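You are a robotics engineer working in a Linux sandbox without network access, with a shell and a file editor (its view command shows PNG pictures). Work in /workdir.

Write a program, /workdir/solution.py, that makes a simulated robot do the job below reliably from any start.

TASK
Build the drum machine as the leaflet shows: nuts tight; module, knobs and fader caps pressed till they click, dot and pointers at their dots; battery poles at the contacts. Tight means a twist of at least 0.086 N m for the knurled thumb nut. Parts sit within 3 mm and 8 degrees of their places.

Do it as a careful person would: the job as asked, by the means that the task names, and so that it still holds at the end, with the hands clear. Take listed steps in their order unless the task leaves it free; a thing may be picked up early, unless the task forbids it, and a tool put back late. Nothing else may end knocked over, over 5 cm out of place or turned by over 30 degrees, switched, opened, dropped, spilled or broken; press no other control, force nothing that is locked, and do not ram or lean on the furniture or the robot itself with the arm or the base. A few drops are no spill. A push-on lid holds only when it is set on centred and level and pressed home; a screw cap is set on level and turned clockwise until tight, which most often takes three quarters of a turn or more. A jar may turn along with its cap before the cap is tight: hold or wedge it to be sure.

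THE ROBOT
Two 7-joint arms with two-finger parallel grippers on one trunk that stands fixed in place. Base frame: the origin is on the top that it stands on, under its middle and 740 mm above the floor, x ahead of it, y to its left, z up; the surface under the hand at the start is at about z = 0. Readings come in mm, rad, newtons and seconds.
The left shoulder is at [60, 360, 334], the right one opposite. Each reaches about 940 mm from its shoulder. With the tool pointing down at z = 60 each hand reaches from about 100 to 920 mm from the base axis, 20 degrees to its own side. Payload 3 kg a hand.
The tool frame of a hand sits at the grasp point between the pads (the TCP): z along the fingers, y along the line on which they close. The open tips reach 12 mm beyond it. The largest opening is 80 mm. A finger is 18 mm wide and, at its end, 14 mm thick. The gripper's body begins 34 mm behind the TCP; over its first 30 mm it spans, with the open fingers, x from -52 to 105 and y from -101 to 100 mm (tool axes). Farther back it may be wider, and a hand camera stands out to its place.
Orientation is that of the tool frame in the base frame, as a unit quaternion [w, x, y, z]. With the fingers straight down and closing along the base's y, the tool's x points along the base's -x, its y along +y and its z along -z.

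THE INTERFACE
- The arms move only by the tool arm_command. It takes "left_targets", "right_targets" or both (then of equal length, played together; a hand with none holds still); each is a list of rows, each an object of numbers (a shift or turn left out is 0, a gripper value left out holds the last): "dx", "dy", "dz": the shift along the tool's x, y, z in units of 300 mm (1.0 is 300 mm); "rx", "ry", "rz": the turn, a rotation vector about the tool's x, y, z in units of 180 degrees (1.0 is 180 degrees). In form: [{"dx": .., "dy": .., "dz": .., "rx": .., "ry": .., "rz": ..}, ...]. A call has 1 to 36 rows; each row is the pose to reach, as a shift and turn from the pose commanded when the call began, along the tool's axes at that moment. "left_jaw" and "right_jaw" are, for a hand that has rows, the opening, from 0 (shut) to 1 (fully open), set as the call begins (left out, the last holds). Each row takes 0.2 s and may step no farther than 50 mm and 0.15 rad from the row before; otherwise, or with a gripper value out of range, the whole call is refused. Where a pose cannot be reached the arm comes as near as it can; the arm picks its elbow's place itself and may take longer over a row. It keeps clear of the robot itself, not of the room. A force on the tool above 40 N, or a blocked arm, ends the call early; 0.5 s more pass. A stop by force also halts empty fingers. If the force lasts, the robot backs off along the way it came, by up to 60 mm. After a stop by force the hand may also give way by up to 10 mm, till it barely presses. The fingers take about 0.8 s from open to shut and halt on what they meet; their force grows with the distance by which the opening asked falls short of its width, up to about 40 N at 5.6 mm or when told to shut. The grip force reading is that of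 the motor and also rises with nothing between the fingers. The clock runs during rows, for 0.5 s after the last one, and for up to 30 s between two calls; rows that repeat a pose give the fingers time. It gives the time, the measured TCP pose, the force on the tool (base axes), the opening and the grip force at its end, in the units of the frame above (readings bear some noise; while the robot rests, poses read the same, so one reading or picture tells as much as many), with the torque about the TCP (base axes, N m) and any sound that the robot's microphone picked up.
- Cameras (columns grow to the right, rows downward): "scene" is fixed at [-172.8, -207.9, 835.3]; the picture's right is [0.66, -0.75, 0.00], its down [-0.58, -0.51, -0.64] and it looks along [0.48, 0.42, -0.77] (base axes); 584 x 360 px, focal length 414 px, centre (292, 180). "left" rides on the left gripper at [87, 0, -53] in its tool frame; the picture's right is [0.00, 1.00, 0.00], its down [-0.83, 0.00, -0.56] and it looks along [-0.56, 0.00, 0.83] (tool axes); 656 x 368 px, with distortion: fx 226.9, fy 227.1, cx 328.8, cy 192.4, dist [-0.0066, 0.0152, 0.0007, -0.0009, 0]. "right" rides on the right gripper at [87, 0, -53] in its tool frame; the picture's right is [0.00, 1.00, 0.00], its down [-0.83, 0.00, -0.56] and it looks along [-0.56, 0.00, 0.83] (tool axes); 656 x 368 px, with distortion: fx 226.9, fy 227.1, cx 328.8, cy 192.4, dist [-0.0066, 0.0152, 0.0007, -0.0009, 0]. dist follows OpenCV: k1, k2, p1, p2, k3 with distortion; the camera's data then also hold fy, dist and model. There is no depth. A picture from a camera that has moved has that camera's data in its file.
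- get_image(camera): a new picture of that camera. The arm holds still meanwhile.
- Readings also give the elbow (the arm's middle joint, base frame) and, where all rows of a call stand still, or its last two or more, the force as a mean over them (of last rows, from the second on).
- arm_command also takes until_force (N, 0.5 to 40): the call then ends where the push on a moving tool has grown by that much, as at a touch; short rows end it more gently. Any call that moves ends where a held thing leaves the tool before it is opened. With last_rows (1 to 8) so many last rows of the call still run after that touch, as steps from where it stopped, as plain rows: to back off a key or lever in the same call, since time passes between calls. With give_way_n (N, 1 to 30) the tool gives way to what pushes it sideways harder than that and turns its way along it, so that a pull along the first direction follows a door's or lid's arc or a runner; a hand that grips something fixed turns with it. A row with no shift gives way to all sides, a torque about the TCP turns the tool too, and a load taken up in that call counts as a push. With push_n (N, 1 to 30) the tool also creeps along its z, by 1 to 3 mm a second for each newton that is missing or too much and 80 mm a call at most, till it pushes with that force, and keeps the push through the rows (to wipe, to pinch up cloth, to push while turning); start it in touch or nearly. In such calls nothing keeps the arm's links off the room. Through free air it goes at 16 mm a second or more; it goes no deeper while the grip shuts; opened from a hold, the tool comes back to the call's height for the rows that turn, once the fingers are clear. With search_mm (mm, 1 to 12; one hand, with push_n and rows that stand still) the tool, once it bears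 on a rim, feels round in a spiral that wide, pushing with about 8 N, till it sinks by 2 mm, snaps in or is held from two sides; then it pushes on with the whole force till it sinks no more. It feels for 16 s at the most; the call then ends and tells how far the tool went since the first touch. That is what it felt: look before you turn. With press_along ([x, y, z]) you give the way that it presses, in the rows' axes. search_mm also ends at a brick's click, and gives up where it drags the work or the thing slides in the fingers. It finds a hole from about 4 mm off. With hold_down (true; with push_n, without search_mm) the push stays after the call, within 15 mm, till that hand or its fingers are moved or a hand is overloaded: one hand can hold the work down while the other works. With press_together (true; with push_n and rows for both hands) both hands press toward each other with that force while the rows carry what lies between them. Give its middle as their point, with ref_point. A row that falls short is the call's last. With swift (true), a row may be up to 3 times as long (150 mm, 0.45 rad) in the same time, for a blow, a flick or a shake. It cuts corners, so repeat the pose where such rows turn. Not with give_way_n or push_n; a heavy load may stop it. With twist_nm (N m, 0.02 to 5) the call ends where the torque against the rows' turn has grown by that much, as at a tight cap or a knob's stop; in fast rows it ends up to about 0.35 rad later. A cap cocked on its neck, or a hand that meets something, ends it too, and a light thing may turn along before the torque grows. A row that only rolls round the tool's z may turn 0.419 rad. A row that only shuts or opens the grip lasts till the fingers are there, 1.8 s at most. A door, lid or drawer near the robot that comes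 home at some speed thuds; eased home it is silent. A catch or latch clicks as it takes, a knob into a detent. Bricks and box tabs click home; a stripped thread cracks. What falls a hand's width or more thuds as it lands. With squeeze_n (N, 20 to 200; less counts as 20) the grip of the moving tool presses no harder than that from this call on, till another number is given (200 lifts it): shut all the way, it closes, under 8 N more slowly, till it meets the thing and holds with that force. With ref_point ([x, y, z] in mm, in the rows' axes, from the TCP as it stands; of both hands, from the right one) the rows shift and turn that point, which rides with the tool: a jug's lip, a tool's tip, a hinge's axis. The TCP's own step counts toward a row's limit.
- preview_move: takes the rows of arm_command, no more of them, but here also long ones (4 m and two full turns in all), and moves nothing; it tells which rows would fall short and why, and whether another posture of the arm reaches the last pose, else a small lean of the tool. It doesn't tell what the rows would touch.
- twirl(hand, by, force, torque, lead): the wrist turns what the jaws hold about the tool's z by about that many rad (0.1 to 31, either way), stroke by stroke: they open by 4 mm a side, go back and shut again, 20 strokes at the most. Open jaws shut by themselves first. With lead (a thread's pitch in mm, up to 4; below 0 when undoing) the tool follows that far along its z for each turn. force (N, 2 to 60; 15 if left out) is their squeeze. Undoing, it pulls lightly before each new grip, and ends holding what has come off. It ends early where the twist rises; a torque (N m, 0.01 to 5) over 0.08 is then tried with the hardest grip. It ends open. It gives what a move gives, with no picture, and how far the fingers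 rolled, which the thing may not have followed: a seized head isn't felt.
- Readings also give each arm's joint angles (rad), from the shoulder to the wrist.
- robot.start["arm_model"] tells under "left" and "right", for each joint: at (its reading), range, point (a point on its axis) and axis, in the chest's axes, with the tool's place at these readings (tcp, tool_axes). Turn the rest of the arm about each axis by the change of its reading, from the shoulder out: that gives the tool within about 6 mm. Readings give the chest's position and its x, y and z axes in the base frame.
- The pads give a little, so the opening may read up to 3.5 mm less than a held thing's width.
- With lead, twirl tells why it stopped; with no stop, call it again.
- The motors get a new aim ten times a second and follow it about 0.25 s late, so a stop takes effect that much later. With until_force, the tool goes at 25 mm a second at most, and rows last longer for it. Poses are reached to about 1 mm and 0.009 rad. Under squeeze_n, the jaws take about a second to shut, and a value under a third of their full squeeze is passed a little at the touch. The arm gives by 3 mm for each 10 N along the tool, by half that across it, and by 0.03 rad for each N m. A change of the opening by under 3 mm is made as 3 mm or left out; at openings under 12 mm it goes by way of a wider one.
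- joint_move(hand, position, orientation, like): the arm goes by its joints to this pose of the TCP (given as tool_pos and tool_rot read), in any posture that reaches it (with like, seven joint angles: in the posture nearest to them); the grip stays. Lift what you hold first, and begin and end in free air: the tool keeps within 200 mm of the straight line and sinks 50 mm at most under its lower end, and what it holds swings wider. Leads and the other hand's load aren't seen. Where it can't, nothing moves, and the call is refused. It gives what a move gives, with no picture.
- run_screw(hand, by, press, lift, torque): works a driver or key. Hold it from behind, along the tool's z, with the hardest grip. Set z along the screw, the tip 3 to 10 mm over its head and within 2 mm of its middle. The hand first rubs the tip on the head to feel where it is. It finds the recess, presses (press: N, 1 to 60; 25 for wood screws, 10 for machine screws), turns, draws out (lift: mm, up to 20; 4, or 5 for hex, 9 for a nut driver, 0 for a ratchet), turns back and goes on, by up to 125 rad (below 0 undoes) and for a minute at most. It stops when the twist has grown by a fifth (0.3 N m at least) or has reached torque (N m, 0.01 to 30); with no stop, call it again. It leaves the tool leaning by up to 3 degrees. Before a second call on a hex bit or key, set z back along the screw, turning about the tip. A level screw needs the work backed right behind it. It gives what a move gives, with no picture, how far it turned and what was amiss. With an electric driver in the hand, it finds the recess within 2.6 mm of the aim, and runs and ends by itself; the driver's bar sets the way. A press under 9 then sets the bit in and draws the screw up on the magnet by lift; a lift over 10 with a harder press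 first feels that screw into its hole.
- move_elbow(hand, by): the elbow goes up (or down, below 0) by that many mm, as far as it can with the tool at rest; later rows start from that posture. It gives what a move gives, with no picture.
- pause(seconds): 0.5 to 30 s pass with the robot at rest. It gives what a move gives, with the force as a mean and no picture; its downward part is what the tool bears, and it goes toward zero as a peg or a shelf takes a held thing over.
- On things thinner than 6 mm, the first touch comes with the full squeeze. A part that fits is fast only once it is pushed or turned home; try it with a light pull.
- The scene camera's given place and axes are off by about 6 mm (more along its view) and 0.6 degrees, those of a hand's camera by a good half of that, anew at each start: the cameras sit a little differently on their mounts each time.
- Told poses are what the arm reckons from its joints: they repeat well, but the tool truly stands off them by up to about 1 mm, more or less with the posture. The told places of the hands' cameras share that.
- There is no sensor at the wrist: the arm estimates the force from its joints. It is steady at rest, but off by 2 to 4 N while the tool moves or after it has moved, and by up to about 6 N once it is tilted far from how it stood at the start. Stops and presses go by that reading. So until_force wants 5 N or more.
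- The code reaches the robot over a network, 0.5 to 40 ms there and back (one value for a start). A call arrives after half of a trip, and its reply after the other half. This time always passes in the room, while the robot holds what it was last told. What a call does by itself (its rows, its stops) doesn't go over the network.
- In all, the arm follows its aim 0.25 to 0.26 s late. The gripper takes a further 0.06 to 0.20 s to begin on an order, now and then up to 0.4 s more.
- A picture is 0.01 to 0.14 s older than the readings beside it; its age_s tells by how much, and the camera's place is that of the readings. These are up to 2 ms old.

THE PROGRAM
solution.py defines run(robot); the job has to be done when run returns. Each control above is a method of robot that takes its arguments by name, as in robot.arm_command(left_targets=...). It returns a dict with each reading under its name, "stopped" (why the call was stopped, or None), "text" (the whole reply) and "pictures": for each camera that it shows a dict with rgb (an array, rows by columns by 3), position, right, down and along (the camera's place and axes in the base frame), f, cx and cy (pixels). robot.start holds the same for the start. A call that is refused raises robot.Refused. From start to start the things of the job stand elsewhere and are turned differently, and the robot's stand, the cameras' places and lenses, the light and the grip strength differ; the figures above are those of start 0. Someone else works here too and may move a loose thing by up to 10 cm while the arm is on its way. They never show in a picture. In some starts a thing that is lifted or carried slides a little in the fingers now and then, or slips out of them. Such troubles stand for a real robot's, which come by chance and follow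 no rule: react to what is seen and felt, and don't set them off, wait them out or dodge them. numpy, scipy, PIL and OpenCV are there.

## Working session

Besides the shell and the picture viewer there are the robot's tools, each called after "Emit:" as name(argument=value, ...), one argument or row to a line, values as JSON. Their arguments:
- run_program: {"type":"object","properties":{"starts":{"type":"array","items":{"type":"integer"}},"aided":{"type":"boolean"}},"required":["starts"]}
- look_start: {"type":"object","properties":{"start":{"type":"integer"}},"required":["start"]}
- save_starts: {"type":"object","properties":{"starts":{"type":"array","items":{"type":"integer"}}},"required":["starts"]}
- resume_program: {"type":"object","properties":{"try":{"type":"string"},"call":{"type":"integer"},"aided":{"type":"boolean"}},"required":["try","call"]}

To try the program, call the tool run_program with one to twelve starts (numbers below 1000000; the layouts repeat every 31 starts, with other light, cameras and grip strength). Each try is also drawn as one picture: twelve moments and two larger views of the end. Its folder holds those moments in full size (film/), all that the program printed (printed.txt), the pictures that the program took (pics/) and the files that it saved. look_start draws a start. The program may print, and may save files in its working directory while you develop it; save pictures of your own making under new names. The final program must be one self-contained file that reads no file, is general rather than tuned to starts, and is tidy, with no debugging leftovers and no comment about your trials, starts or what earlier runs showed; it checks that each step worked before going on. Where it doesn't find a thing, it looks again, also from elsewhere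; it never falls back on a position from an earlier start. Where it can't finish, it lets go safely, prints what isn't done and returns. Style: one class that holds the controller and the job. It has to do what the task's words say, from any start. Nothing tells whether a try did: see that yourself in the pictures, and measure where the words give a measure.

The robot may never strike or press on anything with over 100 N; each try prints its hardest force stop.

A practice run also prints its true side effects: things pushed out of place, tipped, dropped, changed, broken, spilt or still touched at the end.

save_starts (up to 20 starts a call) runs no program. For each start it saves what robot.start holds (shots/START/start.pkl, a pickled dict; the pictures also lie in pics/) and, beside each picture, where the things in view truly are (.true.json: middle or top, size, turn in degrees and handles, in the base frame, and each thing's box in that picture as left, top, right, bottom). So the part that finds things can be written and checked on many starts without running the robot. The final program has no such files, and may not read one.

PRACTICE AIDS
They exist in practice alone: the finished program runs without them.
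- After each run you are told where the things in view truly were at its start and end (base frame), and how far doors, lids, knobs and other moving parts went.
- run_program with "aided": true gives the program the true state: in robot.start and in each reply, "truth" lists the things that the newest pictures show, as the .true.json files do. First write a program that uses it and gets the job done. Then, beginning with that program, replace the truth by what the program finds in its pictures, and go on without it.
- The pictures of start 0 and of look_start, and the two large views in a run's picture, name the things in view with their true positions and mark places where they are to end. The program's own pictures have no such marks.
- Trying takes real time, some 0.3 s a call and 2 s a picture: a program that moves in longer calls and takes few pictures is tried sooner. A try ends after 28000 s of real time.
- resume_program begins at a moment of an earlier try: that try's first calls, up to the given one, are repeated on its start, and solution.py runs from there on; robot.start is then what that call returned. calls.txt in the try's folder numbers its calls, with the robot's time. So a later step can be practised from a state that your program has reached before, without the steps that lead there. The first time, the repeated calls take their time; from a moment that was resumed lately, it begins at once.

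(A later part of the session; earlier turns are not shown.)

```bash
cd /workdir && cat src/00_head.py src/60_watch.py
```

```text
"""Builds the drum machine kit with two arms, from their cameras and force readings alone.

Lengths are in mm, joint angles in rad and yaws in degrees. A pose is a 4x4 matrix in the base
frame. The case's frame lies on the table under its middle, with x along the row of knobs and y
toward them; a part's frame lies under its middle and is parallel to the case's once it is fitted.
"""
from contextlib import contextmanager, suppress
from itertools import product
from types import SimpleNamespace

import cv2
import numpy as np
from scipy import ndimage
from scipy.optimize import least_squares
from scipy.sparse.csgraph import shortest_path
from scipy.spatial.transform import Rotation

HANDS = ("left", "right")
POINTING_DOWN = np.diag([-1.0, 1.0, -1.0, 1.0])
ON_TABLE = np.eye(6)[[0, 1, 5]]     # the twists that a standing thing can make
TIP = 12.0          # finger tips beyond the tool's origin
FINGER = 14.0       # thickness of a finger at its end
FULL_OPENING = 80.0
CAMERA = np.array([87.0, 0.0, -53.0])
GAMMA = 2.2         # of the pictures
SURVEY_HEIGHT = 440.0
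SURVEY_SPOTS = {"left": [(230, 650), (440, 640), (650, 520), (650, 190), (400, 270), (170, 160)],
                "right": [(170, -140), (390, -60), (650, -120), (650, -430), (440, -400), (270, -520)]}

ROOM_GAP = 2.5      # least room to other things where a hand works
WAY_GAP = 15.0      # and on its way there
ROBOT_GAP = 20.0    # least room to the robot's own body, to begin with
SWING_GAP = 55.0    # and what a move by the joints needs
SLACK = 1.5         # by which a move that has been planned may get tighter before it is given up
GRIP_ROOM = 6.0     # between each open finger and the part that it is to take
CARRY_HEIGHT = 75.0     # of a carried part's foot: over all of the kit
LOW_CARRY_HEIGHT = 62.0     # close to its own shoulder, a hand cannot lift higher
SURE = 0.45         # the share of a model's edges that a picture has to show
UPRIGHT = 0.72      # and that of a small part's top, if it stands the right way up
FLIP = 8.0          # the cost of a posture with the wrist turned over; an easy one costs about 1
ATTEMPTS = 20       # at each step of the job

# The arm stretched upright, from the shoulder: elbow, wrist from the elbow, tool from the wrist.
UPPER_ARM = np.array([82.5, 0.0, 316.0])
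FOREARM = np.array([-82.5, 0.0, 384.0])
WRIST = np.array([-88.0, 0.0, 207.0])

# Spheres that cover an arm and its hand, as (link, x, y, z, radius). Link 2 is placed from the
# shoulder, 3 from the elbow, 4 and 5 from the wrist and 6 is the tool's frame.
ARM_SPHERES = np.array(
    [(0, 0, y, 0, 58) for y in (-62, 62)] + [(2, 0, 0, z, 60) for z in (110, 210)]
    + [(2, 82, y, 316, 58) for y in (-50, 50)] + [(3, -82, 0, z, 58) for z in (80, 150)]
    + [(4, 0, 55, -120, 42), (4, 0, 62, -10, 52), (5, 0, 0, 0, 52)]
    + [(6, 0, 0, -240, 48), (6, 0, 0, -185, 48), (6, 0, 0, -130, 53)] + [(6, 0, y, -66, 32) for y in (-72, -36, 0, 36, 72)]
    + [(6, 0, y, z, 16) for y in (-87, 87) for z in (-48, -85)]
    + [(6, -42, y, z, 15) for y in (-10, 10) for z in (-55, -75)] + [(6, 55, 0, -70, 20), (6, 92, 0, -66, 21)], float)
HAND_SPHERES = ARM_SPHERES[ARM_SPHERES[:, 0] == 6, 1:]
# Those of a shut finger, as (x, y, z, radius) in the tool's frame.
FINGER_SPHERES = np.array([(-4, 7, 5, 7.5), (4, 7, 5, 7.5), (0, 9, -7, 10), (0, 14, -22, 14)], float)
# The camera's post between the arms.
POST_SPHERES = np.array([(0, 0, 0, 53), (0, 0, 40, 46)]
                        + [(x, y, 91, 16) for x in range(-123, 58, 18) for y in (-14, 14)]
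                        + [(-0.255 * z, 0, 100 + z, 22) for z in range(0, 900, 30)], float)

# The map of the room: its corner, cell size and extent, and the heights at which it is carved.
MAP_CORNER = np.array([-100.0, -1000.0])
MAP_CELL = 5.0
MAP_SHAPE = (200, 420)
MAP_LEVELS = np.r_[0:130:10, 140:300:20].astype(float)
LEAFLET_LEAN = 27.0

# The kit, in the case's frame.
SWITCHES = [(x, y) for y in (-18.0, -64.0) for x in (-43.0, 0.0, 43.0)]
STUDS = [(-92.0, 75.0), (92.0, -75.0), (92.0, 75.0), (-92.0, -75.0)]
SHAFTS = [(x, 68.0) for x in (-54.0, -18.0, 18.0, 54.0)]
STEMS = [(-87.0, -13.0), (87.0, 12.0)]
SOCKET = (46.0, 29.0)
HOLDER = (-33.3, 29.0)
HANDLE = (0.0, 29.0)

# The job in the leaflet's order: each part's kind and colour, and where its foot is to be.
STEPS = [SimpleNamespace(kind=kind, colour=colour, seat=(*place, height)) for kind, colours, places, height in [
    ("module", ["purple"], [SOCKET], 17.2),
    ("battery", ["orange"], [HOLDER], 18.0),
    ("pad", ["blue", "yellow", "red", "red", "blue", "yellow"], SWITCHES, 28.0),
    ("plate", ["cream"], [(0.0, 0.0)], 36.0),
    ("nut", ["yellow"] * 4, STUDS, 39.0),
    ("knob", ["black", "teal", "black", "teal"], SHAFTS, 40.0),
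    ("cap", ["orange"] * 2, STEMS, 40.0)] for colour, place in zip(colours, places)]

# How the parts are handled. tips: height of the finger tips over the foot. grips: yaws of the tool
# on the part. turn: degrees by which the part may sit turned. entry, rest: height of the foot where
# the part meets its seat, and where it is let go or pressed. push: newtons that make it click.
# free: by how much the jaws open to let go of it.
HANDLING = {kind: SimpleNamespace(tips=tips, grips=grips, turn=turn, entry=entry, rest=rest, push=push, free=free)
            for kind, tips, grips, turn, entry, rest, push, free in [
                ("module", 7.5, (0, 180), 360, 24.0, 18.2, 24, 5.0),
                ("battery", 10.0, (0, 180), 360, 28.0, 18.0, 0, 3.8),
                ("pad", 11.0, (0, 90, 180, 270), 90, 36.0, 33.5, 0, 5.0),
                ("plate", 5.5, (0, 180), 360, 52.0, 36.0, 0, 8.0),
                ("nut", 3.0, range(0, 360, 30), 30, 47.0, 43.5, 0, 9.0),
                ("knob", 5.0, (35, 50, 130, 145, 215, 230, 310, 325), 360, 52.0, 41.3, 24, 6.0),
                ("cap", 3.0, (0, 90, 180, 270), 180, 49.0, 40.9, 14, 8.0)]}
FREE_RUN = 2400.0       # degrees that a nut may run down its stud before it bears
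NUT_TORQUE = 0.13       # N m, half as much again as a tight nut needs
PITCH = 0.8

LEANS = (-34, -27, -20, -12, 0, 15, 30, 48)   # of the tool, to take a part that is hard to get at or to tip one over

# Solids as (length, width, foot, top, x, y, radius of the edges); a width of 0 makes a cylinder.
# Of the case, only the cheeks are fitted to pictures; "works" is all of it, for the fingers.
SOLIDS = {
    "pad": [(30.0, 30.0, 0.0, 17.6, 0, 0, 1.5), (34.0, 34.0, 0.0, 2.5, 0, 0, 0.3)],
    "nut": [(17.4, 0, 0.0, 12.0, 0, 0, 1.0)],
    "knob": [(18.3, 0, 0.0, 16.8, 0, 0, 1.0)],
    "cap": [(20.0, 13.0, 0.0, 14.0, 0, 0, 1.0)],
    "module": [(39.7, 17.6, 5.5, 15.1, 0, 0, 0.7)],
    "battery": [(45.6, 25.6, 0.0, 17.1, 2.6, 0, 2.0)],
    "plate": [(207.7, 179.9, 0.0, 3.1, 0, 0, 0.0), (55.8, 17.8, 3.1, 17.7, *HANDLE, 0.0)],
    "case": [(11.6, 185.5, 0.0, 38.7, x, 0, 1.5) for x in (-111.2, 111.2)],
    "works": [(length, width, 0.0, top, x, y, 0.0) for length, width, top, places in [
        (234, 186, 13, [(0, 0)]), (12, 186, 39, [(-111, 0), (111, 0)]), (234, 6, 36, [(0, -90), (0, 90)]),
        (131, 88, 28, [(0, -43.5)]), (16, 16, 31, SWITCHES), (56, 33, 25, [HOLDER]), (38, 18, 22, [SOCKET]),
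        (10, 72, 33, [(-87, 0), (87, 0)]), (3, 6, 49, STEMS), (15, 0, 31, SHAFTS), (6, 0, 52, SHAFTS),
        (7, 0, 47, STUDS)] for x, y in places],
}
# Colours beside the table's own, as (least hue, greatest hue, least saturation); see _tint.
COLOURS = {"red": (-12, 14, 0.7), "orange": (-55, 10, 0.3), "yellow": (-88, -51, 0.27), "blue": (95, 135, 0.35),
           "teal": (140, 181, 0.22), "purple": (45, 80, 0.33), "cream": (5, 55, 0.1)}
SHADOW_CAST = np.array([0.33, -0.94])   # the way in which the table's red and blue shift in shadows
# The small parts: how many there are of each, and by how many degrees each can turn and look the same.
STOCK = {("module", "purple"): 1, ("battery", "orange"): 1, ("pad", "red"): 2, ("pad", "blue"): 2,
         ("pad", "yellow"): 2, ("nut", "yellow"): 4, ("knob", "black"): 2, ("knob", "teal"): 2, ("cap", "orange"): 2}
SYMMETRY = {"pad": 90, "cap": 180, "module": 180, "battery": 180, "nut": 0, "knob": 0}
# The marks on the parts' tops, as (length, width, x, y, z), with the colour channel that shows
# each best and whether it is brighter (1) or darker (-1) there than the part.
MARKS = {kind: SimpleNamespace(shape=shape, channel=channel, sign=sign) for kind, shape, channel, sign in [
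    ("module", (7.8, 0, -13.35, 0.0, 15.1), 1, 1),
    ("battery", (10.5, 25.0, -14.15, 0.0, 17.1), 0, -1),
    ("nut", (5.0, 0, 0.0, 0.0, 12.0), 0, -1),
    ("knob", (2.8, 10.0, 0.0, 5.0, 17.2), 0, 1),
    ("cap", (18.4, 2.0, 0.0, 0.0, 14.1), 2, 1)]}
BATTERY_LENGTH = 48.4   # with its poles
# The case with all that it may come to hold.
BULK = {"case": [(234.0, 186.0, 0.0, 39.0, 0, 0, 0.0), (202.0, 168.0, 39.0, 54.0, 0, 0, 0.0),
                 (127.0, 19.0, 54.0, 57.0, 0, 68.0, 0.0)]}


class DrumMachineBuilder:
    """The controller of the two arms and the assembly job."""

    class Trouble(Exception):
        """A step did not work out."""

    def __init__(self, robot):
        self.robot = robot
        self.state = robot.start
        self.arms = {hand: self._read_arm(hand) for hand in HANDS}
        self.aim = {hand: self._tool(hand) for hand in HANDS}
        self.mount = {camera: np.zeros(6) for camera in (*HANDS, "scene")}
        self.held = dict.fromkeys(HANDS)
        self.lost = None
        self.barred = []
        self.leeway = 0.0
        self.berth = ROBOT_GAP
        self.gauged = None
        self.parked = set()
        self.clicked = False
        self.placed = None
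        self.shaken = False
        self.run = 0.0
        self.misgivings = 0
        self.table_tint = {}
        self.case = None
        self.loose = []
        self.steps = list(STEPS)
        self.done = []
        self.wall = 700.0
        self.solid = np.ones((len(MAP_LEVELS), *MAP_SHAPE), bool)
        self.distances = np.zeros(self.solid.shape, np.float32)


    # ------------------------------------------------------------------ keeping track

    def _of_sort(self, sort, things):
        return [thing for thing in things if self._sort(thing) == sort]

    def _missing(self, sort):
        """How many parts of a sort are not accounted for."""
        known = [part for part in self.loose if not part.doubts] + [held.thing for held in self.held.values() if held]
        return STOCK.get(sort, 1) - len(self._of_sort(sort, known + self.done))

    def _update(self, view):
        """Brings the small parts' places up to date with a picture: someone may have moved one."""
        def pixel(part):
            return self._project(view, part.pose[:3, 3] + [0, 0, 8])

        def plain(part):
            steep = np.linalg.norm(view.centre - part.pose[:3, 3]) < 2 * view.centre[2]
            return part.kind != "plate" and not part.astray and steep and not self._lookup(view.fingers, pixel(part), True)

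        seen = list(filter(plain, self._parts_in([view])))
        for part in list(filter(plain, self.loose)):
            same = [other for other in self._of_sort(self._sort(part), seen) if self._apart(other, part) < 16]
            if same and self._apart(same[0], part) > 6:
                part.pose, part.measured = self._alike(part.kind, same[0].pose, part.pose), False
            elif not same and self._lookup(view.table, pixel(part), False):
                self._forget(part)
        for part in seen:
            sort = self._sort(part)
            wanted = len(self._of_sort(sort, self.done)) < STOCK[sort] and self._missing(sort) >= 0
            new = all(self._distance(other, part.pose[:3, 3]) > 6 for other in self.loose)
            if wanted and new and part.score > 0.6 and self._mapped(part) < 40:
                self.loose.append(part)
                self._unmap([part])

    def _forget(self, part):
        self.loose = [other for other in self.loose if other is not part]

    def _alike(self, kind, pose, like):
        """Of the poses that are all one for a kind of part, the one turned most like another."""
        turn = SYMMETRY[kind] or 1e-3
        return pose @ self._pose(yaw=turn * np.round((self._yaw(like) - self._yaw(pose)) / turn))

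    def _locate(self, view, kind, pose, ways, turn=0):
        """Fits a part to a picture: shifted along some ways by some steps, and turned within a range.

        The plate is large enough to be fitted in all six freedoms. The battery's band is as dark as
        a shadow, so it is told by its colour.
        """
        shots = self._part_shots(view, kind)
        if kind == "plate":
            return self._fit(shots, pose, np.eye(6), (9, 6, 3, 2), stiffness=0.5)
        hints = []
        if kind == "battery":
            unbanded = self._coloured(self._tint(view), "orange") | view.table
            band = self._along(self._ring(*MARKS[kind].shape)[::-1], 0.7)
            hints = [(view, cv2.blur(unbanded.astype(np.float32), (3, 3)), lambda pose: band, view.fingers)]
        turn *= kind != "nut"
        pose = self._hunt(shots + hints, pose, ways, np.arange(-turn / 2, turn / 2 + 1, 4))
        freedoms = [(*way, 0, 0, 0) for way, _ in ways] + [(0, 0, 0, *30 * pose[:3, 2])] * bool(turn)
        fit = self._fit(shots, pose, freedoms, (2, 1.5), stiffness=0.3)
        if hints:
            fit.share = min(fit.share + 0.15, 1 - self._covers(view, unbanded, fit.pose, *MARKS[kind].shape))
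        elif kind in MARKS:
            fine = self._fit(shots[1:], fit.pose, freedoms, (1.5, 1.5), stiffness=3.0)
            fit.pose, fit.share = fine.pose, min(fit.share + 0.2, fine.share)
        if kind == "knob" and fit.share > SURE:
            fit.pose = self._pointed(view, fit.pose)
        return fit

    def _pointed(self, view, pose):
        """A knob's pose, turned to the middle line of its pointer where that is well within its top."""
        x, y = np.mgrid[-2.6:2.7:0.2, 2.0:6.6:0.25]
        points = np.dstack([x, y, np.full_like(x, MARKS["knob"].shape[4])])
        line = pose
        for _ in range(3):
            shades = self._sample(view.light, self._project(view, self._apply(line, points)))[..., 0]
            weights = np.maximum(shades - shades.mean(0), 1e-9)
            middles = np.r_[self._apply(np.linalg.inv(line), pose[:3, 3])[0], (weights * x).sum(0) / weights.sum(0)]
            slope, shift = np.polyfit(np.r_[0, y[0]], middles, 1, w=np.r_[2, np.ones(len(y[0]))])
            line = line @ self._pose(shift, yaw=-np.degrees(slope))
        return pose @ self._pose(yaw=self._yaw(np.linalg.inv(pose) @ line))

    def _covers(self, view, mask, pose, length, width, x, y, z):
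        """The share of a level face of a part that a mask covers."""
        points = self._along(self._ring(0.65 * length, 0.65 * width, x, y, z), 1.0)[:, :3]
        return self._lookup(mask, self._project(view, self._apply(pose, points)), False).mean()

    def _measure(self, view, part):
        """Finds just how a part stands on the table, and tells whether it does so the right way up."""
        ways = [(way, np.arange(-13, 14)) for way in np.eye(3)[:2]]
        plate = part.kind == "plate"
        fit = self._locate(view, part.kind, part.pose if plate else self._standing(part), ways, HANDLING[part.kind].turn)
        part.astray = fit.share < (SURE if plate else UPRIGHT)
        if not part.astray:
            part.pose, part.measured, part.doubts = fit.pose, True, 0
        elif plate:
            self._forget(part)
        return not part.astray

    def _on_seat(self, view, step):
        """The pose of a step's part if a picture shows it on its seat or a little above it, else None."""
        ways = [(np.eye(3)[2], np.arange(-2, 7, 0.5)), (view.tool[:3, 1], np.arange(-2, 2.5, 0.5))]
        fit = self._locate(view, step.kind, self._seat(step), ways, 360 if step.kind == "knob" else 24)
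        length, width, _, top, x, y, _ = SOLIDS[step.kind][0]
        coloured = self._covers(view, self._coloured(self._tint(view), step.colour), fit.pose, length, width, x, y, top)
        return fit.pose if fit.share > SURE and (step.kind == "plate" or coloured > 0.45) else None

    def _track_case(self, view, hide=()):
        """Finds just how the case stands, for the hand that took a picture over it; tells whether it is there.

        A little height and tilt are let in as well: they take up the arm's own errors in this posture.
        """
        shots = self._case_shots(view, hide)
        level = self._pose(*self.case.pose[:2, 3], 0.0, self._yaw(self.case.pose))
        rough = self._fit(shots, level, ON_TABLE, (7, 4, 2, 2))
        fine = self._fit(shots[:1], rough.pose, np.diag([1, 1, 0.75, 0.2, 0.2, 1]), (3, 2, 2), stiffness=2.0)
        if max(rough.share, fine.share - 0.25) < SURE:
            self._find_case(view.camera)
            return False
        self.case.pose = fine.pose
        return True

    def _find_case(self, hand):
        """Looks for the case from high above, near its last place."""
        x, y = self.case.pose[:2, 3]
        for dx, dy in ((0, 0), (80, -80), (80, 80)):
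            view = self._look(hand, x + dx, y + dy)
            case = view and self._find_large("case", [view])
            if case:
                self.case.pose = case.pose
                return
        raise self.Trouble("the case is not to be seen")

    def _search(self, sort, first=()):
        """Looks for a missing part of some sort: from some spots first, then all over the table."""
        hands = sorted(HANDS, key=self.parked.__contains__)
        examined = []
        for hand, *spot in [*first, *((hand, *spot) for hand in hands for spot in SURVEY_SPOTS[hand])]:
            with suppress(self.Trouble):
                self._take_over(hand, np.array(spot))
                view = self._look(hand, *spot)
                if view:
                    self._seek(view, sort, examined)
            if self._missing(sort) <= 0:
                return

    def _seek(self, view, sort, examined):
        """Adds the parts of a sort that a picture shows; those that are in doubt are examined, once."""
        if sort[0] == "plate":
            self.loose += filter(None, [self._find_plate(view) or self._find_large("plate", [view])])
            return
        self._update(view)
        for part in self._suspects(view, sort):
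            if self._missing(sort) > 0 and all(self._apart(part, other) > 25 for other in examined):
                examined.append(part)
                if self._examine(part):
                    self.loose.append(part)
```

```bash
cd /workdir && cat src/55_plan.py src/30_motion.py; cat dev/full.py; cat lg.sh sm.sh dg.sh
```

```text
    # ------------------------------------------------------------------ plans

    def _grip(self, kind, yaw):
        """An upright tool pose on a part, in the part's frame."""
        return self._down(*(HANDLE if kind == "plate" else (0.0, 0.0)), HANDLING[kind].tips + TIP, yaw)

    @staticmethod
    def _span(kind, grip):
        """The width of a part between the fingers."""
        length, width = SOLIDS[kind][kind == "plate"][:2]
        length = BATTERY_LENGTH if kind == "battery" else length
        return np.abs(grip[:2, 1]) @ [length, width] if width else length

    def _dip(self, hand, pose, foot, opening, ignore, near=None, slack=0.0):
        """The goal from which a hand goes straight down to a pose, where its part's foot is that high."""
        for top in (CARRY_HEIGHT, LOW_CARRY_HEIGHT):
            poses = [self._raised(pose, share * (top - foot)) for share in (0.0, 0.5, 1.0)]
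            goal = self._reach(hand, poses, opening, ignore=ignore, near=near, slack=slack,
                               other_joints=self._rest_posture(self._other(hand), pose[:3, 3]))
            if goal or np.linalg.norm(pose[:2, 3] - self.arms[hand].shoulder[:2]) > 300:
                return goal
        return None

    def _raised(self, pose, height):
        """A tool pose drawn up by some height, and back a little if the tool leans."""
        return self._shifted(pose, *(-height * pose[:2, 2]), height)

    def _pick(self, hand, part, grip, opening, ignore=(), slack=0.0):
        """The goal from which a hand can take a part in some grip, or None."""
        foot = min(part.pose[2, 3], self._outline(part.kind, part.pose)[:, 2].min())
        pick = self._dip(hand, part.pose @ grip, foot, opening, [*self._under(part), *ignore], self._joints(hand), slack)
        if pick:
            vars(pick).update(part=part, grip=grip, opening=opening)
        return pick

    def _bites(self, part):
        """Tool poses all round a part in which the fingers get a hold on it, squarely or not.

        They come with their stance (yaw, lean, roll), the part's half width in them and a cost.
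        """
        main = 2 if not SOLIDS[part.kind][0][1] else np.abs(part.pose[2, :3]).argmin()
        square = np.degrees(np.arctan2(*part.pose[1::-1, main]))
        table = np.array(list(product(square + np.arange(0, 360, 15), LEANS, (0, -10, 10, -20, 20),
                                      (0, -6, 6, -12, 12, -18, 18), (3, 0, -2.5, -5))))
        stances, along, depth = table[:, :3], table[:, 3:4], table[:, 4:]
        poses = np.tile(np.eye(4), (len(table), 1, 1))
        poses[:, :3, :3] = Rotation.from_euler("ZYX", stances, degrees=True).as_matrix() @ POINTING_DOWN[:3, :3]
        poses[:, :3, 3] = self._middle(part) + along * poses[:, :3, 0] + (depth - TIP) * poses[:, :3, 2]
        skin = np.vstack([self._along(self._ring(length, width, x, y, z), 2.5)[:, :3]
                          for length, width, foot, top, x, y, _ in SOLIDS[part.kind][part.kind == "plate":]
                          for z in np.linspace(foot, top, 2 + int((top - foot) / 3))])
        x, y, z = np.moveaxis(np.float32(self._apply(part.pose, skin) - poses[:, None, :3, 3]) @ np.float32(poses[:, :3, :3]), 2, 0)
        between, gripped = (np.abs(x) < 10) & (z < TIP + 1), (np.abs(x) < 7.5) & (z < TIP - 2)
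        halves = np.array([(side * y * between).max(1) for side in (-1, 1)])
        touching = np.min([(gripped & (side * y > half[:, None] - 1)).sum(1) for side, half in zip((-1, 1), halves)], 0)
        costs = 8 / np.sqrt(touching + 0.1) + np.ptp(halves, axis=0) / 2 + np.abs(table[:, 1:4]) @ [1 / 20, 1 / 6, 1 / 10]
        good = (touching >= 2) & (halves.min(0) > 4.5)
        return poses[good], stances[good], halves.max(0)[good], costs[good]

    def _pinches(self, part):
        """The best hold on a part in each stance that leaves the hand room.

        If these are few, the hand may come down beside the part, and sweep it in as it shuts.
        """
        centred, stances, halves, costs = self._bites(part)
        pinches = {}
        for room, aside in ((GRIP_ROOM, 0), (3.5, 0), (17, 12), (17, -12), (29, 24), (29, -24)):
            if aside and len(pinches) > 40:
                break
            poses = centred.copy()
            poses[:, :2, 3] += aside * poses[:, :2, 1]
            gaps = self._pinch_gaps(part, poses, halves, room)
            for index in np.flatnonzero((gaps > 0) & (halves + room <= FULL_OPENING / 2)):
                stance = tuple(stances[index])
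                pinch = SimpleNamespace(grip=np.linalg.inv(part.pose) @ poses[index], lean=stance[1],
                                        opening=2 * (halves[index] + room),
                                        cost=costs[index] + np.sqrt(abs(room - GRIP_ROOM)) + max(4 - gaps[index] / 3, 0))
                pinches[stance] = self._cheapest([pinch, pinches.get(stance)])
        return list(pinches.values())

    def _pinch_gaps(self, part, poses, halves, room):
        """For tool poses on a part of some half widths, by how much the open hand has more room than it needs."""
        def placed(points, spreads=np.zeros(1)):
            spread = points[:, :3] + spreads[:, None, None] * np.sign(points[:, 1:2]) * [0, 1, 0]
            return poses[:, None, :3, 3] + spread @ np.swapaxes(poses[:, :3, :3], 1, 2)

        fingers = np.vstack([FINGER_SPHERES, FINGER_SPHERES * [1, -1, 1, 1]])
        middles = np.concatenate([placed(HAND_SPHERES), placed(fingers, halves + room)], 1)
        radii = np.r_[HAND_SPHERES[:, 3], fingers[:, 3]]
        bases = np.vstack([self._base_spheres(hand) for hand in HANDS])
        gaps = np.minimum.reduce([self._room_gap(middles, radii, self._under(part)) - ROOM_GAP,
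                                  self._gap(middles, radii, bases) - self.berth,
                                  (middles[..., 2] - radii)[:, :len(HAND_SPHERES)].min(1) - 2 - ROOM_GAP])
        swept = placed(self._finger_points(room), halves)
        free = (gaps > 0) & (swept[..., 2].min(1) > 1.5)
        things = [other for other in self.loose if self._apart(other, part) < 80 and (other is not part or part.kind == "plate")]
        things += [self._thing("works", None, self.case.pose), *self._fitted()] * self._aloft(part)
        for thing in things:
            free[free] = self._distance(thing, swept[free]).min(1, initial=np.inf) > 1.2
        return gaps * free

    @staticmethod
    def _finger_points(room):
        """Points, in the frame of a shut tool, that fill the fingers and the room that they take to open a little."""
        return np.array([(x, side * y, z) for z, half, thick in ((TIP, 9, FINGER), (-5, 9, 15), (-22, 11, 27))
                         for x in np.linspace(-half, half, 4) for side in (-1, 1) for y in np.linspace(1.5, room + thick, 6)])

    def _reachable(self, part, pinches, count):
        """Picks for the cheapest of some pinches that an arm can reach, till there are so many."""
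        picks = []
        for pinch in sorted(pinches, key=lambda pinch: pinch.cost):
            for pick in filter(None, (self._pick(hand, part, pinch.grip, pinch.opening) for hand in HANDS)):
                pick.pinch, pick.cost = pinch, pick.cost + pinch.cost
                picks.append(pick)
            if sum(pick.cost < FLIP + pinch.cost for pick in picks) >= count:
                break
        return sorted(picks, key=lambda pick: pick.cost)[:count]

    def _crowded(self, step, grip):
        """Whether a finger in some grip would come down on a pad that sits beside a step's seat."""
        return step.kind == "pad" and abs(grip[0, 1]) > 0.5 and any(
            other.seat[1:] == step.seat[1:] and abs(other.seat[0] - step.seat[0]) < 50 for other in self.done)

    def _seatings(self, hand, step):
        """The ways in which a hand can bring a part to a step's seat: the one that it holds, or any."""
        way, held = HANDLING[step.kind], self.held[hand]
        if held:
            grips = [self._pose(yaw=turn) @ np.linalg.inv(held.pose) for turn in range(0, 360, way.turn)]
        else:
            grips = [self._grip(step.kind, yaw) for yaw in way.grips]
        seatings = []
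        for grip in grips:
            seating = self._dip(hand, self._seat(step) @ grip, step.seat[2], self._span(step.kind, grip) + way.free,
                                [self.case], *((self._joints(hand), SLACK) if held else ()))
            if seating and step.kind == "nut":
                back, on = self._stroke(hand, seating.joints, self._rest_posture(self._other(hand), seating.pose[:3, 3]))
                seating.cost += 400 / (back + on) - on / 400 if back + on >= (50 if held else 60) and on >= 25 else np.inf
                seating.cost += FLIP * (abs(seating.joints[4]) > 1.5)
            if seating and np.isfinite(seating.cost):
                vars(seating).update(grip=grip, yaw=round(self._yaw(grip)), cost=seating.cost + 6 * self._crowded(step, grip))
                seatings.append(seating)
        return seatings

    def _stroke(self, hand, joints, other_joints=None):
        """By how many degrees a hand in some posture can roll anticlockwise and clockwise."""
        rolls = np.arange(-260, 261, 5)
        sweep = joints + np.outer(np.radians(rolls), np.eye(7)[6])
        robot, room, _ = self._gaps(hand, sweep, 30.0, ignore=[self.case], other_joints=other_joints)
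        limits = self.arms[hand].limits[6]
        clear = ((robot > np.minimum(self.berth + 4, robot[rolls == 0] - 1)) & (room > 8)
                 & (np.abs(sweep[:, 6] - limits.mean()) < np.ptp(limits) / 2 - 0.55))
        stretches = ndimage.label(clear | (rolls == 0))[0]
        window = rolls[stretches == stretches[rolls == 0]]
        return -window[0], window[-1]

    def _plan(self, parts, step, seatings, ignore=()):
        """The cheapest way to take one of some parts straight to a step's seat, or None."""
        way = HANDLING[step.kind]
        plans = []
        for hand, part, yaw in product(HANDS, parts, way.grips):
            fitting = [seating for seating in seatings[hand] if (seating.yaw - yaw) % way.turn == 0]
            grip = self._grip(step.kind, yaw)
            pick = fitting and self._pick(hand, part, grip, self._span(step.kind, grip) + 2 * GRIP_ROOM, ignore)
            plans += [SimpleNamespace(pick=pick, seating=seating, spot=None,
                                      cost=pick.cost + seating.cost + 0.3 * np.abs(pick.joints - seating.joints).sum()
                                      + (hand in self.parked) - part.measured) for seating in fitting if pick]
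        return self._cheapest(plans)

    def _spots(self, part, yaw, hands):
        """Free places on the table for a part, the handiest first for some hands."""
        places = np.array(list(product(range(140, 560, 20), range(-600, 701, 20), [0.0])))
        outline = self._outline(part.kind, self._pose(yaw=yaw)) * [1, 1, 0]
        points = places[:, None] + np.vstack([outline, outline / 2, outline[:1] * 0]) + [0, 0, 3]
        radii = np.zeros(points.shape[1])
        bases = np.vstack([self._base_spheres(hand) for hand in HANDS])
        room = np.minimum(self._room_gap(points, radii, [part]), self._gap(points, radii, bases))
        cost = np.linalg.norm(places - part.pose[:3, 3], axis=1) - (6 if part.astray else 3) * np.minimum(room, 60 + 70 * part.astray)
        for hand in HANDS:
            reach = np.linalg.norm(places[:, :2] - self.arms[hand].shoulder[:2], axis=1)
            cost += 3 * np.maximum(320 - reach, (reach - 730) * (hand in hands)).clip(0)
        cost += 3 * np.maximum(220 - np.linalg.norm(places, axis=1), 0)
        cost[room < (8 if part.kind == "plate" else 28)] = np.inf
        return [self._pose(*places[index], yaw) for index in np.argsort(cost)[:30:5] if np.isfinite(cost[index])]

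    def _relay_plan(self, parts, step, seatings):
        """A way to set one of some parts down where it can be taken straight to a step's seat, or None."""
        picks = [pick for part in parts for pick in self._reachable(part, self._pinches(part), 6)]
        finisher = self._cheapest(seatings["left"] + seatings["right"]).hand
        for pick, turn in product(sorted(picks, key=lambda pick: pick.cost)[:6], (0, 30, -30, 90, -90, 180)):
            relays = []
            for spot in self._spots(pick.part, self._yaw(pick.part.pose) + turn, (pick.hand, finisher)):
                drop = self._dip(pick.hand, spot @ pick.grip, 0.0, pick.opening, [pick.part], pick.joints)
                plan = drop and self._plan([self._thing(*self._sort(step), spot)], step, seatings, [pick.part])
                if plan:
                    relays.append(SimpleNamespace(pick=pick, spot=spot, cost=pick.cost + drop.cost + plan.cost
                                                  + 0.3 * np.abs(drop.joints - pick.joints).sum()))
            if relays:
                return self._cheapest(relays)
        return None

    # ------------------------------------------------------------------ moves

    def _call(self, control, **arguments):
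        try:
            self.state = getattr(self.robot, control)(**arguments)
        except self.robot.Refused as refusal:
            raise self.Trouble(f"{control} was refused: {refusal}") from refusal
        self.clicked |= any(sound in self.state["text"].partition("heard:")[2] for sound in ("snap", "click"))
        for hand, held in self.held.items():
            if held and (self.state[hand + "_width"] < held.width - 5 or "left the tool" in str(self.state["stopped"])):
                self.held[hand], self.lost = None, SimpleNamespace(thing=held.thing, hand=hand)
                self.shaken = True
                raise self.Trouble(f"the {held.thing.kind} slipped out of the fingers")
        return self.state

    def _play(self, hand, poses, opening=None, **options):
        """Takes a hand through poses in one call, and keeps track of the pose last commanded."""
        start = self.aim[hand]
        rows = []
        for pose in poses:
            twist = self._between(start, pose).reshape(2, 3) @ start[:3, :3] / [[300.0], [180.0]]
            rows.append(dict(zip(("dx", "dy", "dz", "rx", "ry", "rz"), twist.ravel().tolist())))
        options[hand + "_targets"] = rows
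        if opening is not None:
            options[hand + "_jaw"] = float(np.clip(opening / FULL_OPENING, 0, 1))
        reply = self._call("arm_command", **options)
        cut = reply["stopped"] or "push_n" in options or "out of reach" in reply["text"]
        self.aim[hand] = self._tool(hand) if cut else poses[-1]
        self.berth += 4 * ("would meet" in reply["text"])
        return reply

    def _line(self, hand, *corners, step=40.0, rest=1, **options):
        """Moves a hand straight from pose to pose, by so many mm a row, and rests at the last for some rows."""
        poses = []
        for start, end in zip((self.aim[hand], *corners), corners):
            twist = self._between(start, end)
            count = int(np.ceil(max(np.linalg.norm(twist[:3]) / step, np.linalg.norm(twist[3:]) / 7.5, 1)))
            poses += [self._twisted(start, twist * row / count) for row in range(1, count + 1)]
        return self._play(hand, poses + poses[-1:] * rest, **options)

    def _align(self, hand, pose):
        """Brings a hand level with a pose more closely than one move does, by coming in anew where it is off."""
        for _ in range(8):
            miss = self._between(self._tool(hand), pose)[:2]
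            off = np.abs(miss) > 0.25
            if not off.any():
                return
            aim = self._shifted(self.aim[hand], *(0.4 * miss * off))
            self._play(hand, [self._shifted(aim, *(-3.0 * np.sign(miss) * off)), aim, aim])

    def _jaws(self, hand, opening, **options):
        self._play(hand, [self.aim[hand]], opening, **options)
        return self.state[hand + "_width"]

    def _swing(self, hand, pose, joints):
        """Goes by the joints to a pose, in the posture given; tells whether the robot took that on."""
        x, y, z, w = Rotation.from_matrix(pose[:3, :3]).as_quat().tolist()
        try:
            reply = self._call("joint_move", hand=hand, position=pose[:3, 3].tolist(), orientation=[w, x, y, z],
                               like=(joints * self.arms[hand].signs).tolist())
        except self.Trouble:
            if self.lost:
                raise
            return False
        self.aim[hand] = self._tool(hand) if reply["stopped"] else pose
        self._expect_at(hand, pose)
        return True



class E(X):
    MAXTROUBLE = 24

    def _fit(self, shots, pose, freedoms, reaches, mount=None, **k):
        f = super()._fit(shots, pose, freedoms, reaches, mount, **k)
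        if mount is not None: self.log('CAL', len(shots), self.show(f.pose), f.mount, f.matched, round(f.share, 2))
        elif not self.quiet: self.log('    fit', len(shots), len(freedoms), self.show(f.pose), 'd', self._between(pose, f.pose), f.matched, round(f.share, 2))
        return f
    quiet = False
    troubles = 0

    def _find_large(self, kind, views):
        self.quiet = True
        try: r = super()._find_large(kind, views)
        finally: self.quiet = False
        self.log('FOUND', kind, r and (self.show(r.pose), r.score))
        return r

    def _survey(self):
        self.tag = 'survey'
        super()._survey()
        self.logtruth('case')
        pickle.dump(dict(mount=self.mount, case=self.case, loose=self.loose, solid=self.solid, distances=self.distances.astype(np.float16), wall=self.wall, table_tint=self.table_tint), open('world.pkl', 'wb'))
        self.log('LOOSE', len(self.loose), [(p.kind, p.colour, round(float(p.score), 1)) for p in self.loose if p.score < 1.5 or p.colour == 'black'])

    def _snap(self, camera):
        v = super()._snap(camera)
        k = self.pics[-1]; k.case = self.case and self.case.pose.copy(); k.done = len(self.done); k.placed = bool(self.placed)
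        k.held = self.held.get(camera) and (self.held[camera].thing.kind, self.held[camera].pose.copy())
        k.loose = [(p.kind, p.colour, p.pose.copy()) for p in self.loose]
        return v

    def guard(self, name, f, *a):
        try:
            return f(*a)
        except self.Trouble as e:
            self.log('TROUBLE', name, e, '@', [l.name for l in traceback.extract_tb(e.__traceback__)][2:]); self.troubles += 1
            if self.troubles > self.MAXTROUBLE: raise RuntimeError('too many troubles')
            raise

    def _attempt(self):
        step = self._undone()[0]
        self.log(f'STEP {len(self.done)} {step.kind} {step.colour} t{self.state["clock"]:.0f} real {time.time() - self.t0:.0f} call {self.ncall}')
        self.guard('attempt', super()._attempt)

    def _recover(self):
        self.tag = 'recover'
        if self.lost:
            self.log('SLIP', self.lost.thing.kind, 'from', self.lost.thing.pose[:2, 3], 'at', self._tool(self.lost.hand)[:3, 3])
            kind = self.lost.thing.kind
            self.guard('recover', super()._recover); self.logtruth(kind)
        else:
            self.guard('recover', super()._recover)

    def _update(self, view):
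        before = [(p, p.pose.copy()) for p in self.loose]
        super()._update(view)
        for p, pose in before:
            if not any(p is o for o in self.loose): self.log('GONE', p.kind, p.colour, pose[:2, 3])
            elif np.abs(pose - p.pose).max() > 6: self.log('MOVED', p.kind, p.colour, pose[:2, 3], p.pose[:2, 3])
        for p in self.loose:
            if not any(p is o for o, _ in before): self.log('NEW', p.kind, p.colour, p.pose[:2, 3], round(p.score, 2))

    def _hover(self, pick):
        self.tag = 'hover ' + pick.part.kind
        self.log('  HOVER', pick.hand, self.show(pick.part.pose), 'grip', self.show(pick.grip), 'w', round(pick.opening), 'cost', round(pick.cost, 1))
        return super()._hover(pick)

    def _regrip(self, step):
        self.tag = 'regrip ' + step.kind; self.log('REGRIP')
        return super()._regrip(step)

    def _search(self, sort, first=()):
        self.tag = 'search'; self.log('SEARCH', sort, first)
        return super()._search(sort, first)

    def _examine(self, part):
        self.tag = 'examine ' + part.kind
        t = time.process_time(); r = super()._examine(part)
        self.log('EXAMINED', r, part.kind, self._middle(part), 'up', part.pose[2, :3], 'astray', part.astray, 'cpu', round(time.process_time() - t, 1))
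        self.near(part)
        return r

    def near(self, part):
        for t in self.truth or []:
            if part.kind in t['name'] and np.hypot(*(self._middle(part)[:2] - t['centre'][:2])) < 40:
                self.log('    TRUTH', t['name'], t['centre'], t['yaw'], t['tilt'], t['foot_top_z'])

    def _pick_up(self, pick):
        if pick.part.astray: self.log('  STRAYPICK', pick.hand, self.show(pick.part.pose @ pick.grip), pick.pinch.lean, pick.pinch.end, round(pick.opening, 1), round(pick.cost, 1))
        return super()._pick_up(pick)

    def _point(self, hand):
        self.tag = 'point knob'
        super()._point(hand); self.log('  POINTED', self.show(self._in_case(hand)))

    def _check_hold(self, view):
        before = self.held[view.camera].pose
        super()._check_hold(view)
        self.log('  HOLD', self.held[view.camera].thing.kind, self._between(view.tool @ before, view.tool @ self.held[view.camera].pose))

    def _on_seat(self, view, step):
        p = super()._on_seat(view, step)
        self.log('  ONSEAT', step.kind, None if p is None else self._between(self._seat(step), p))
        return p

    def _grasp(self, pick):
        self.tag = 'grasp ' + pick.part.kind
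        super()._grasp(pick)
        self.log('  HELD', self.show(np.linalg.inv(self.held[pick.hand].pose)))

    def _deliver(self, hand, step):
        self.tag = 'seat ' + step.kind
        return super()._deliver(hand, step)

    def _set_down(self, hand, spots):
        self.tag = 'setdown'; self.log('RELAY', hand, self.held[hand].thing.kind)
        return super()._set_down(hand, spots)

    def _align(self, hand, pose):
        super()._align(hand, pose); self.log('  ALIGNED', self._between(self._tool(hand), pose))

    def _insert(self, hand, step, grip):
        try: super()._insert(hand, step, grip)
        finally:
            if self.held[hand]: self.log('  INSERTED', step.kind, 'foot-rest', round(self._in_case(hand)[2, 3] - HANDLING[step.kind].rest, 1), 'off', self._between(self._seat(step) @ grip, self._tool(hand)))

    def _verify(self, hand, step):
        self.tag = 'verify ' + step.kind
        try: super()._verify(hand, step)
        finally:
            seat = self._seat(step)[:2, 3]
            for t in self.truth or []:
                if 'case' in t['name'] or np.hypot(*(seat - t['centre'][:2])) < 15 and step.kind in t['name']:
                    self.log('    TRUTH', t['name'], t['centre'], t['yaw'], t['tilt'], t['foot_top_z'])


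JOB = E
#!/bin/bash
# ./lg.sh RUN START : a run's log without joints/torques
d=$(ls -d /workdir/runs/$1_start${2:-*} | tail -1); echo $d
sed -E "s/ q\[[^]]*\]//; s/ T\[[^]]*\]//; s/'(left|right)_targets': /n/; s/'(left|right)_jaw'/jaw/; s/arm_c //; s/ r[0-9]+\.[0-9]//; s/; the commanded pose is now the measured one//g; s/'until_force'/uf/; s/ t0\.[0-4]//; s/ +/ /g; s/stopped: [^|]*//; s/\[ /[/g; s/the force on the tool changed by as much as was asked[^|]*/TOUCH /; s/ \(the readings are from after the stop\)//; s/ *stops so far: [^|]*//" $d/log.txt
#!/bin/bash
# ./sm.sh RUN START.. : what went unusually in a run
r=$1; shift
for s in "$@"; do echo "== $s"; ./lg.sh $r $s | awk '/^STEP/{st=$2" "$3; if(st==last) next; last=st; n++; tm=$5} /TROUBLE|SLIP|RELAY|GONE|NEW|MOVED|REFUSED|Error|FOUND.*None|VERIFY.*BAD|out of reach|thud|crack|SEARCH/{print "["st"] "$0} /real time/{print "last step", st, tm, $0}' | cut -c1-${W:-170}; done
#!/bin/bash
# ./dg.sh RUN START : digest of a run
./lg.sh $1 $2 | awk 'f||/^STEP/{f=1;print}' | grep -v '^ #\|^ fit\|RELAY\|ALIGNED\|HOLD\|HELD\|MOVED\|HOVER\|TRUTH drum m\|^SEARCH' | sed -E 's/@.*//; s/cpu [0-9.]+$//; s/ astray//; s/real [0-9]+ call/c/' | cut -c1-${W:-130}
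```

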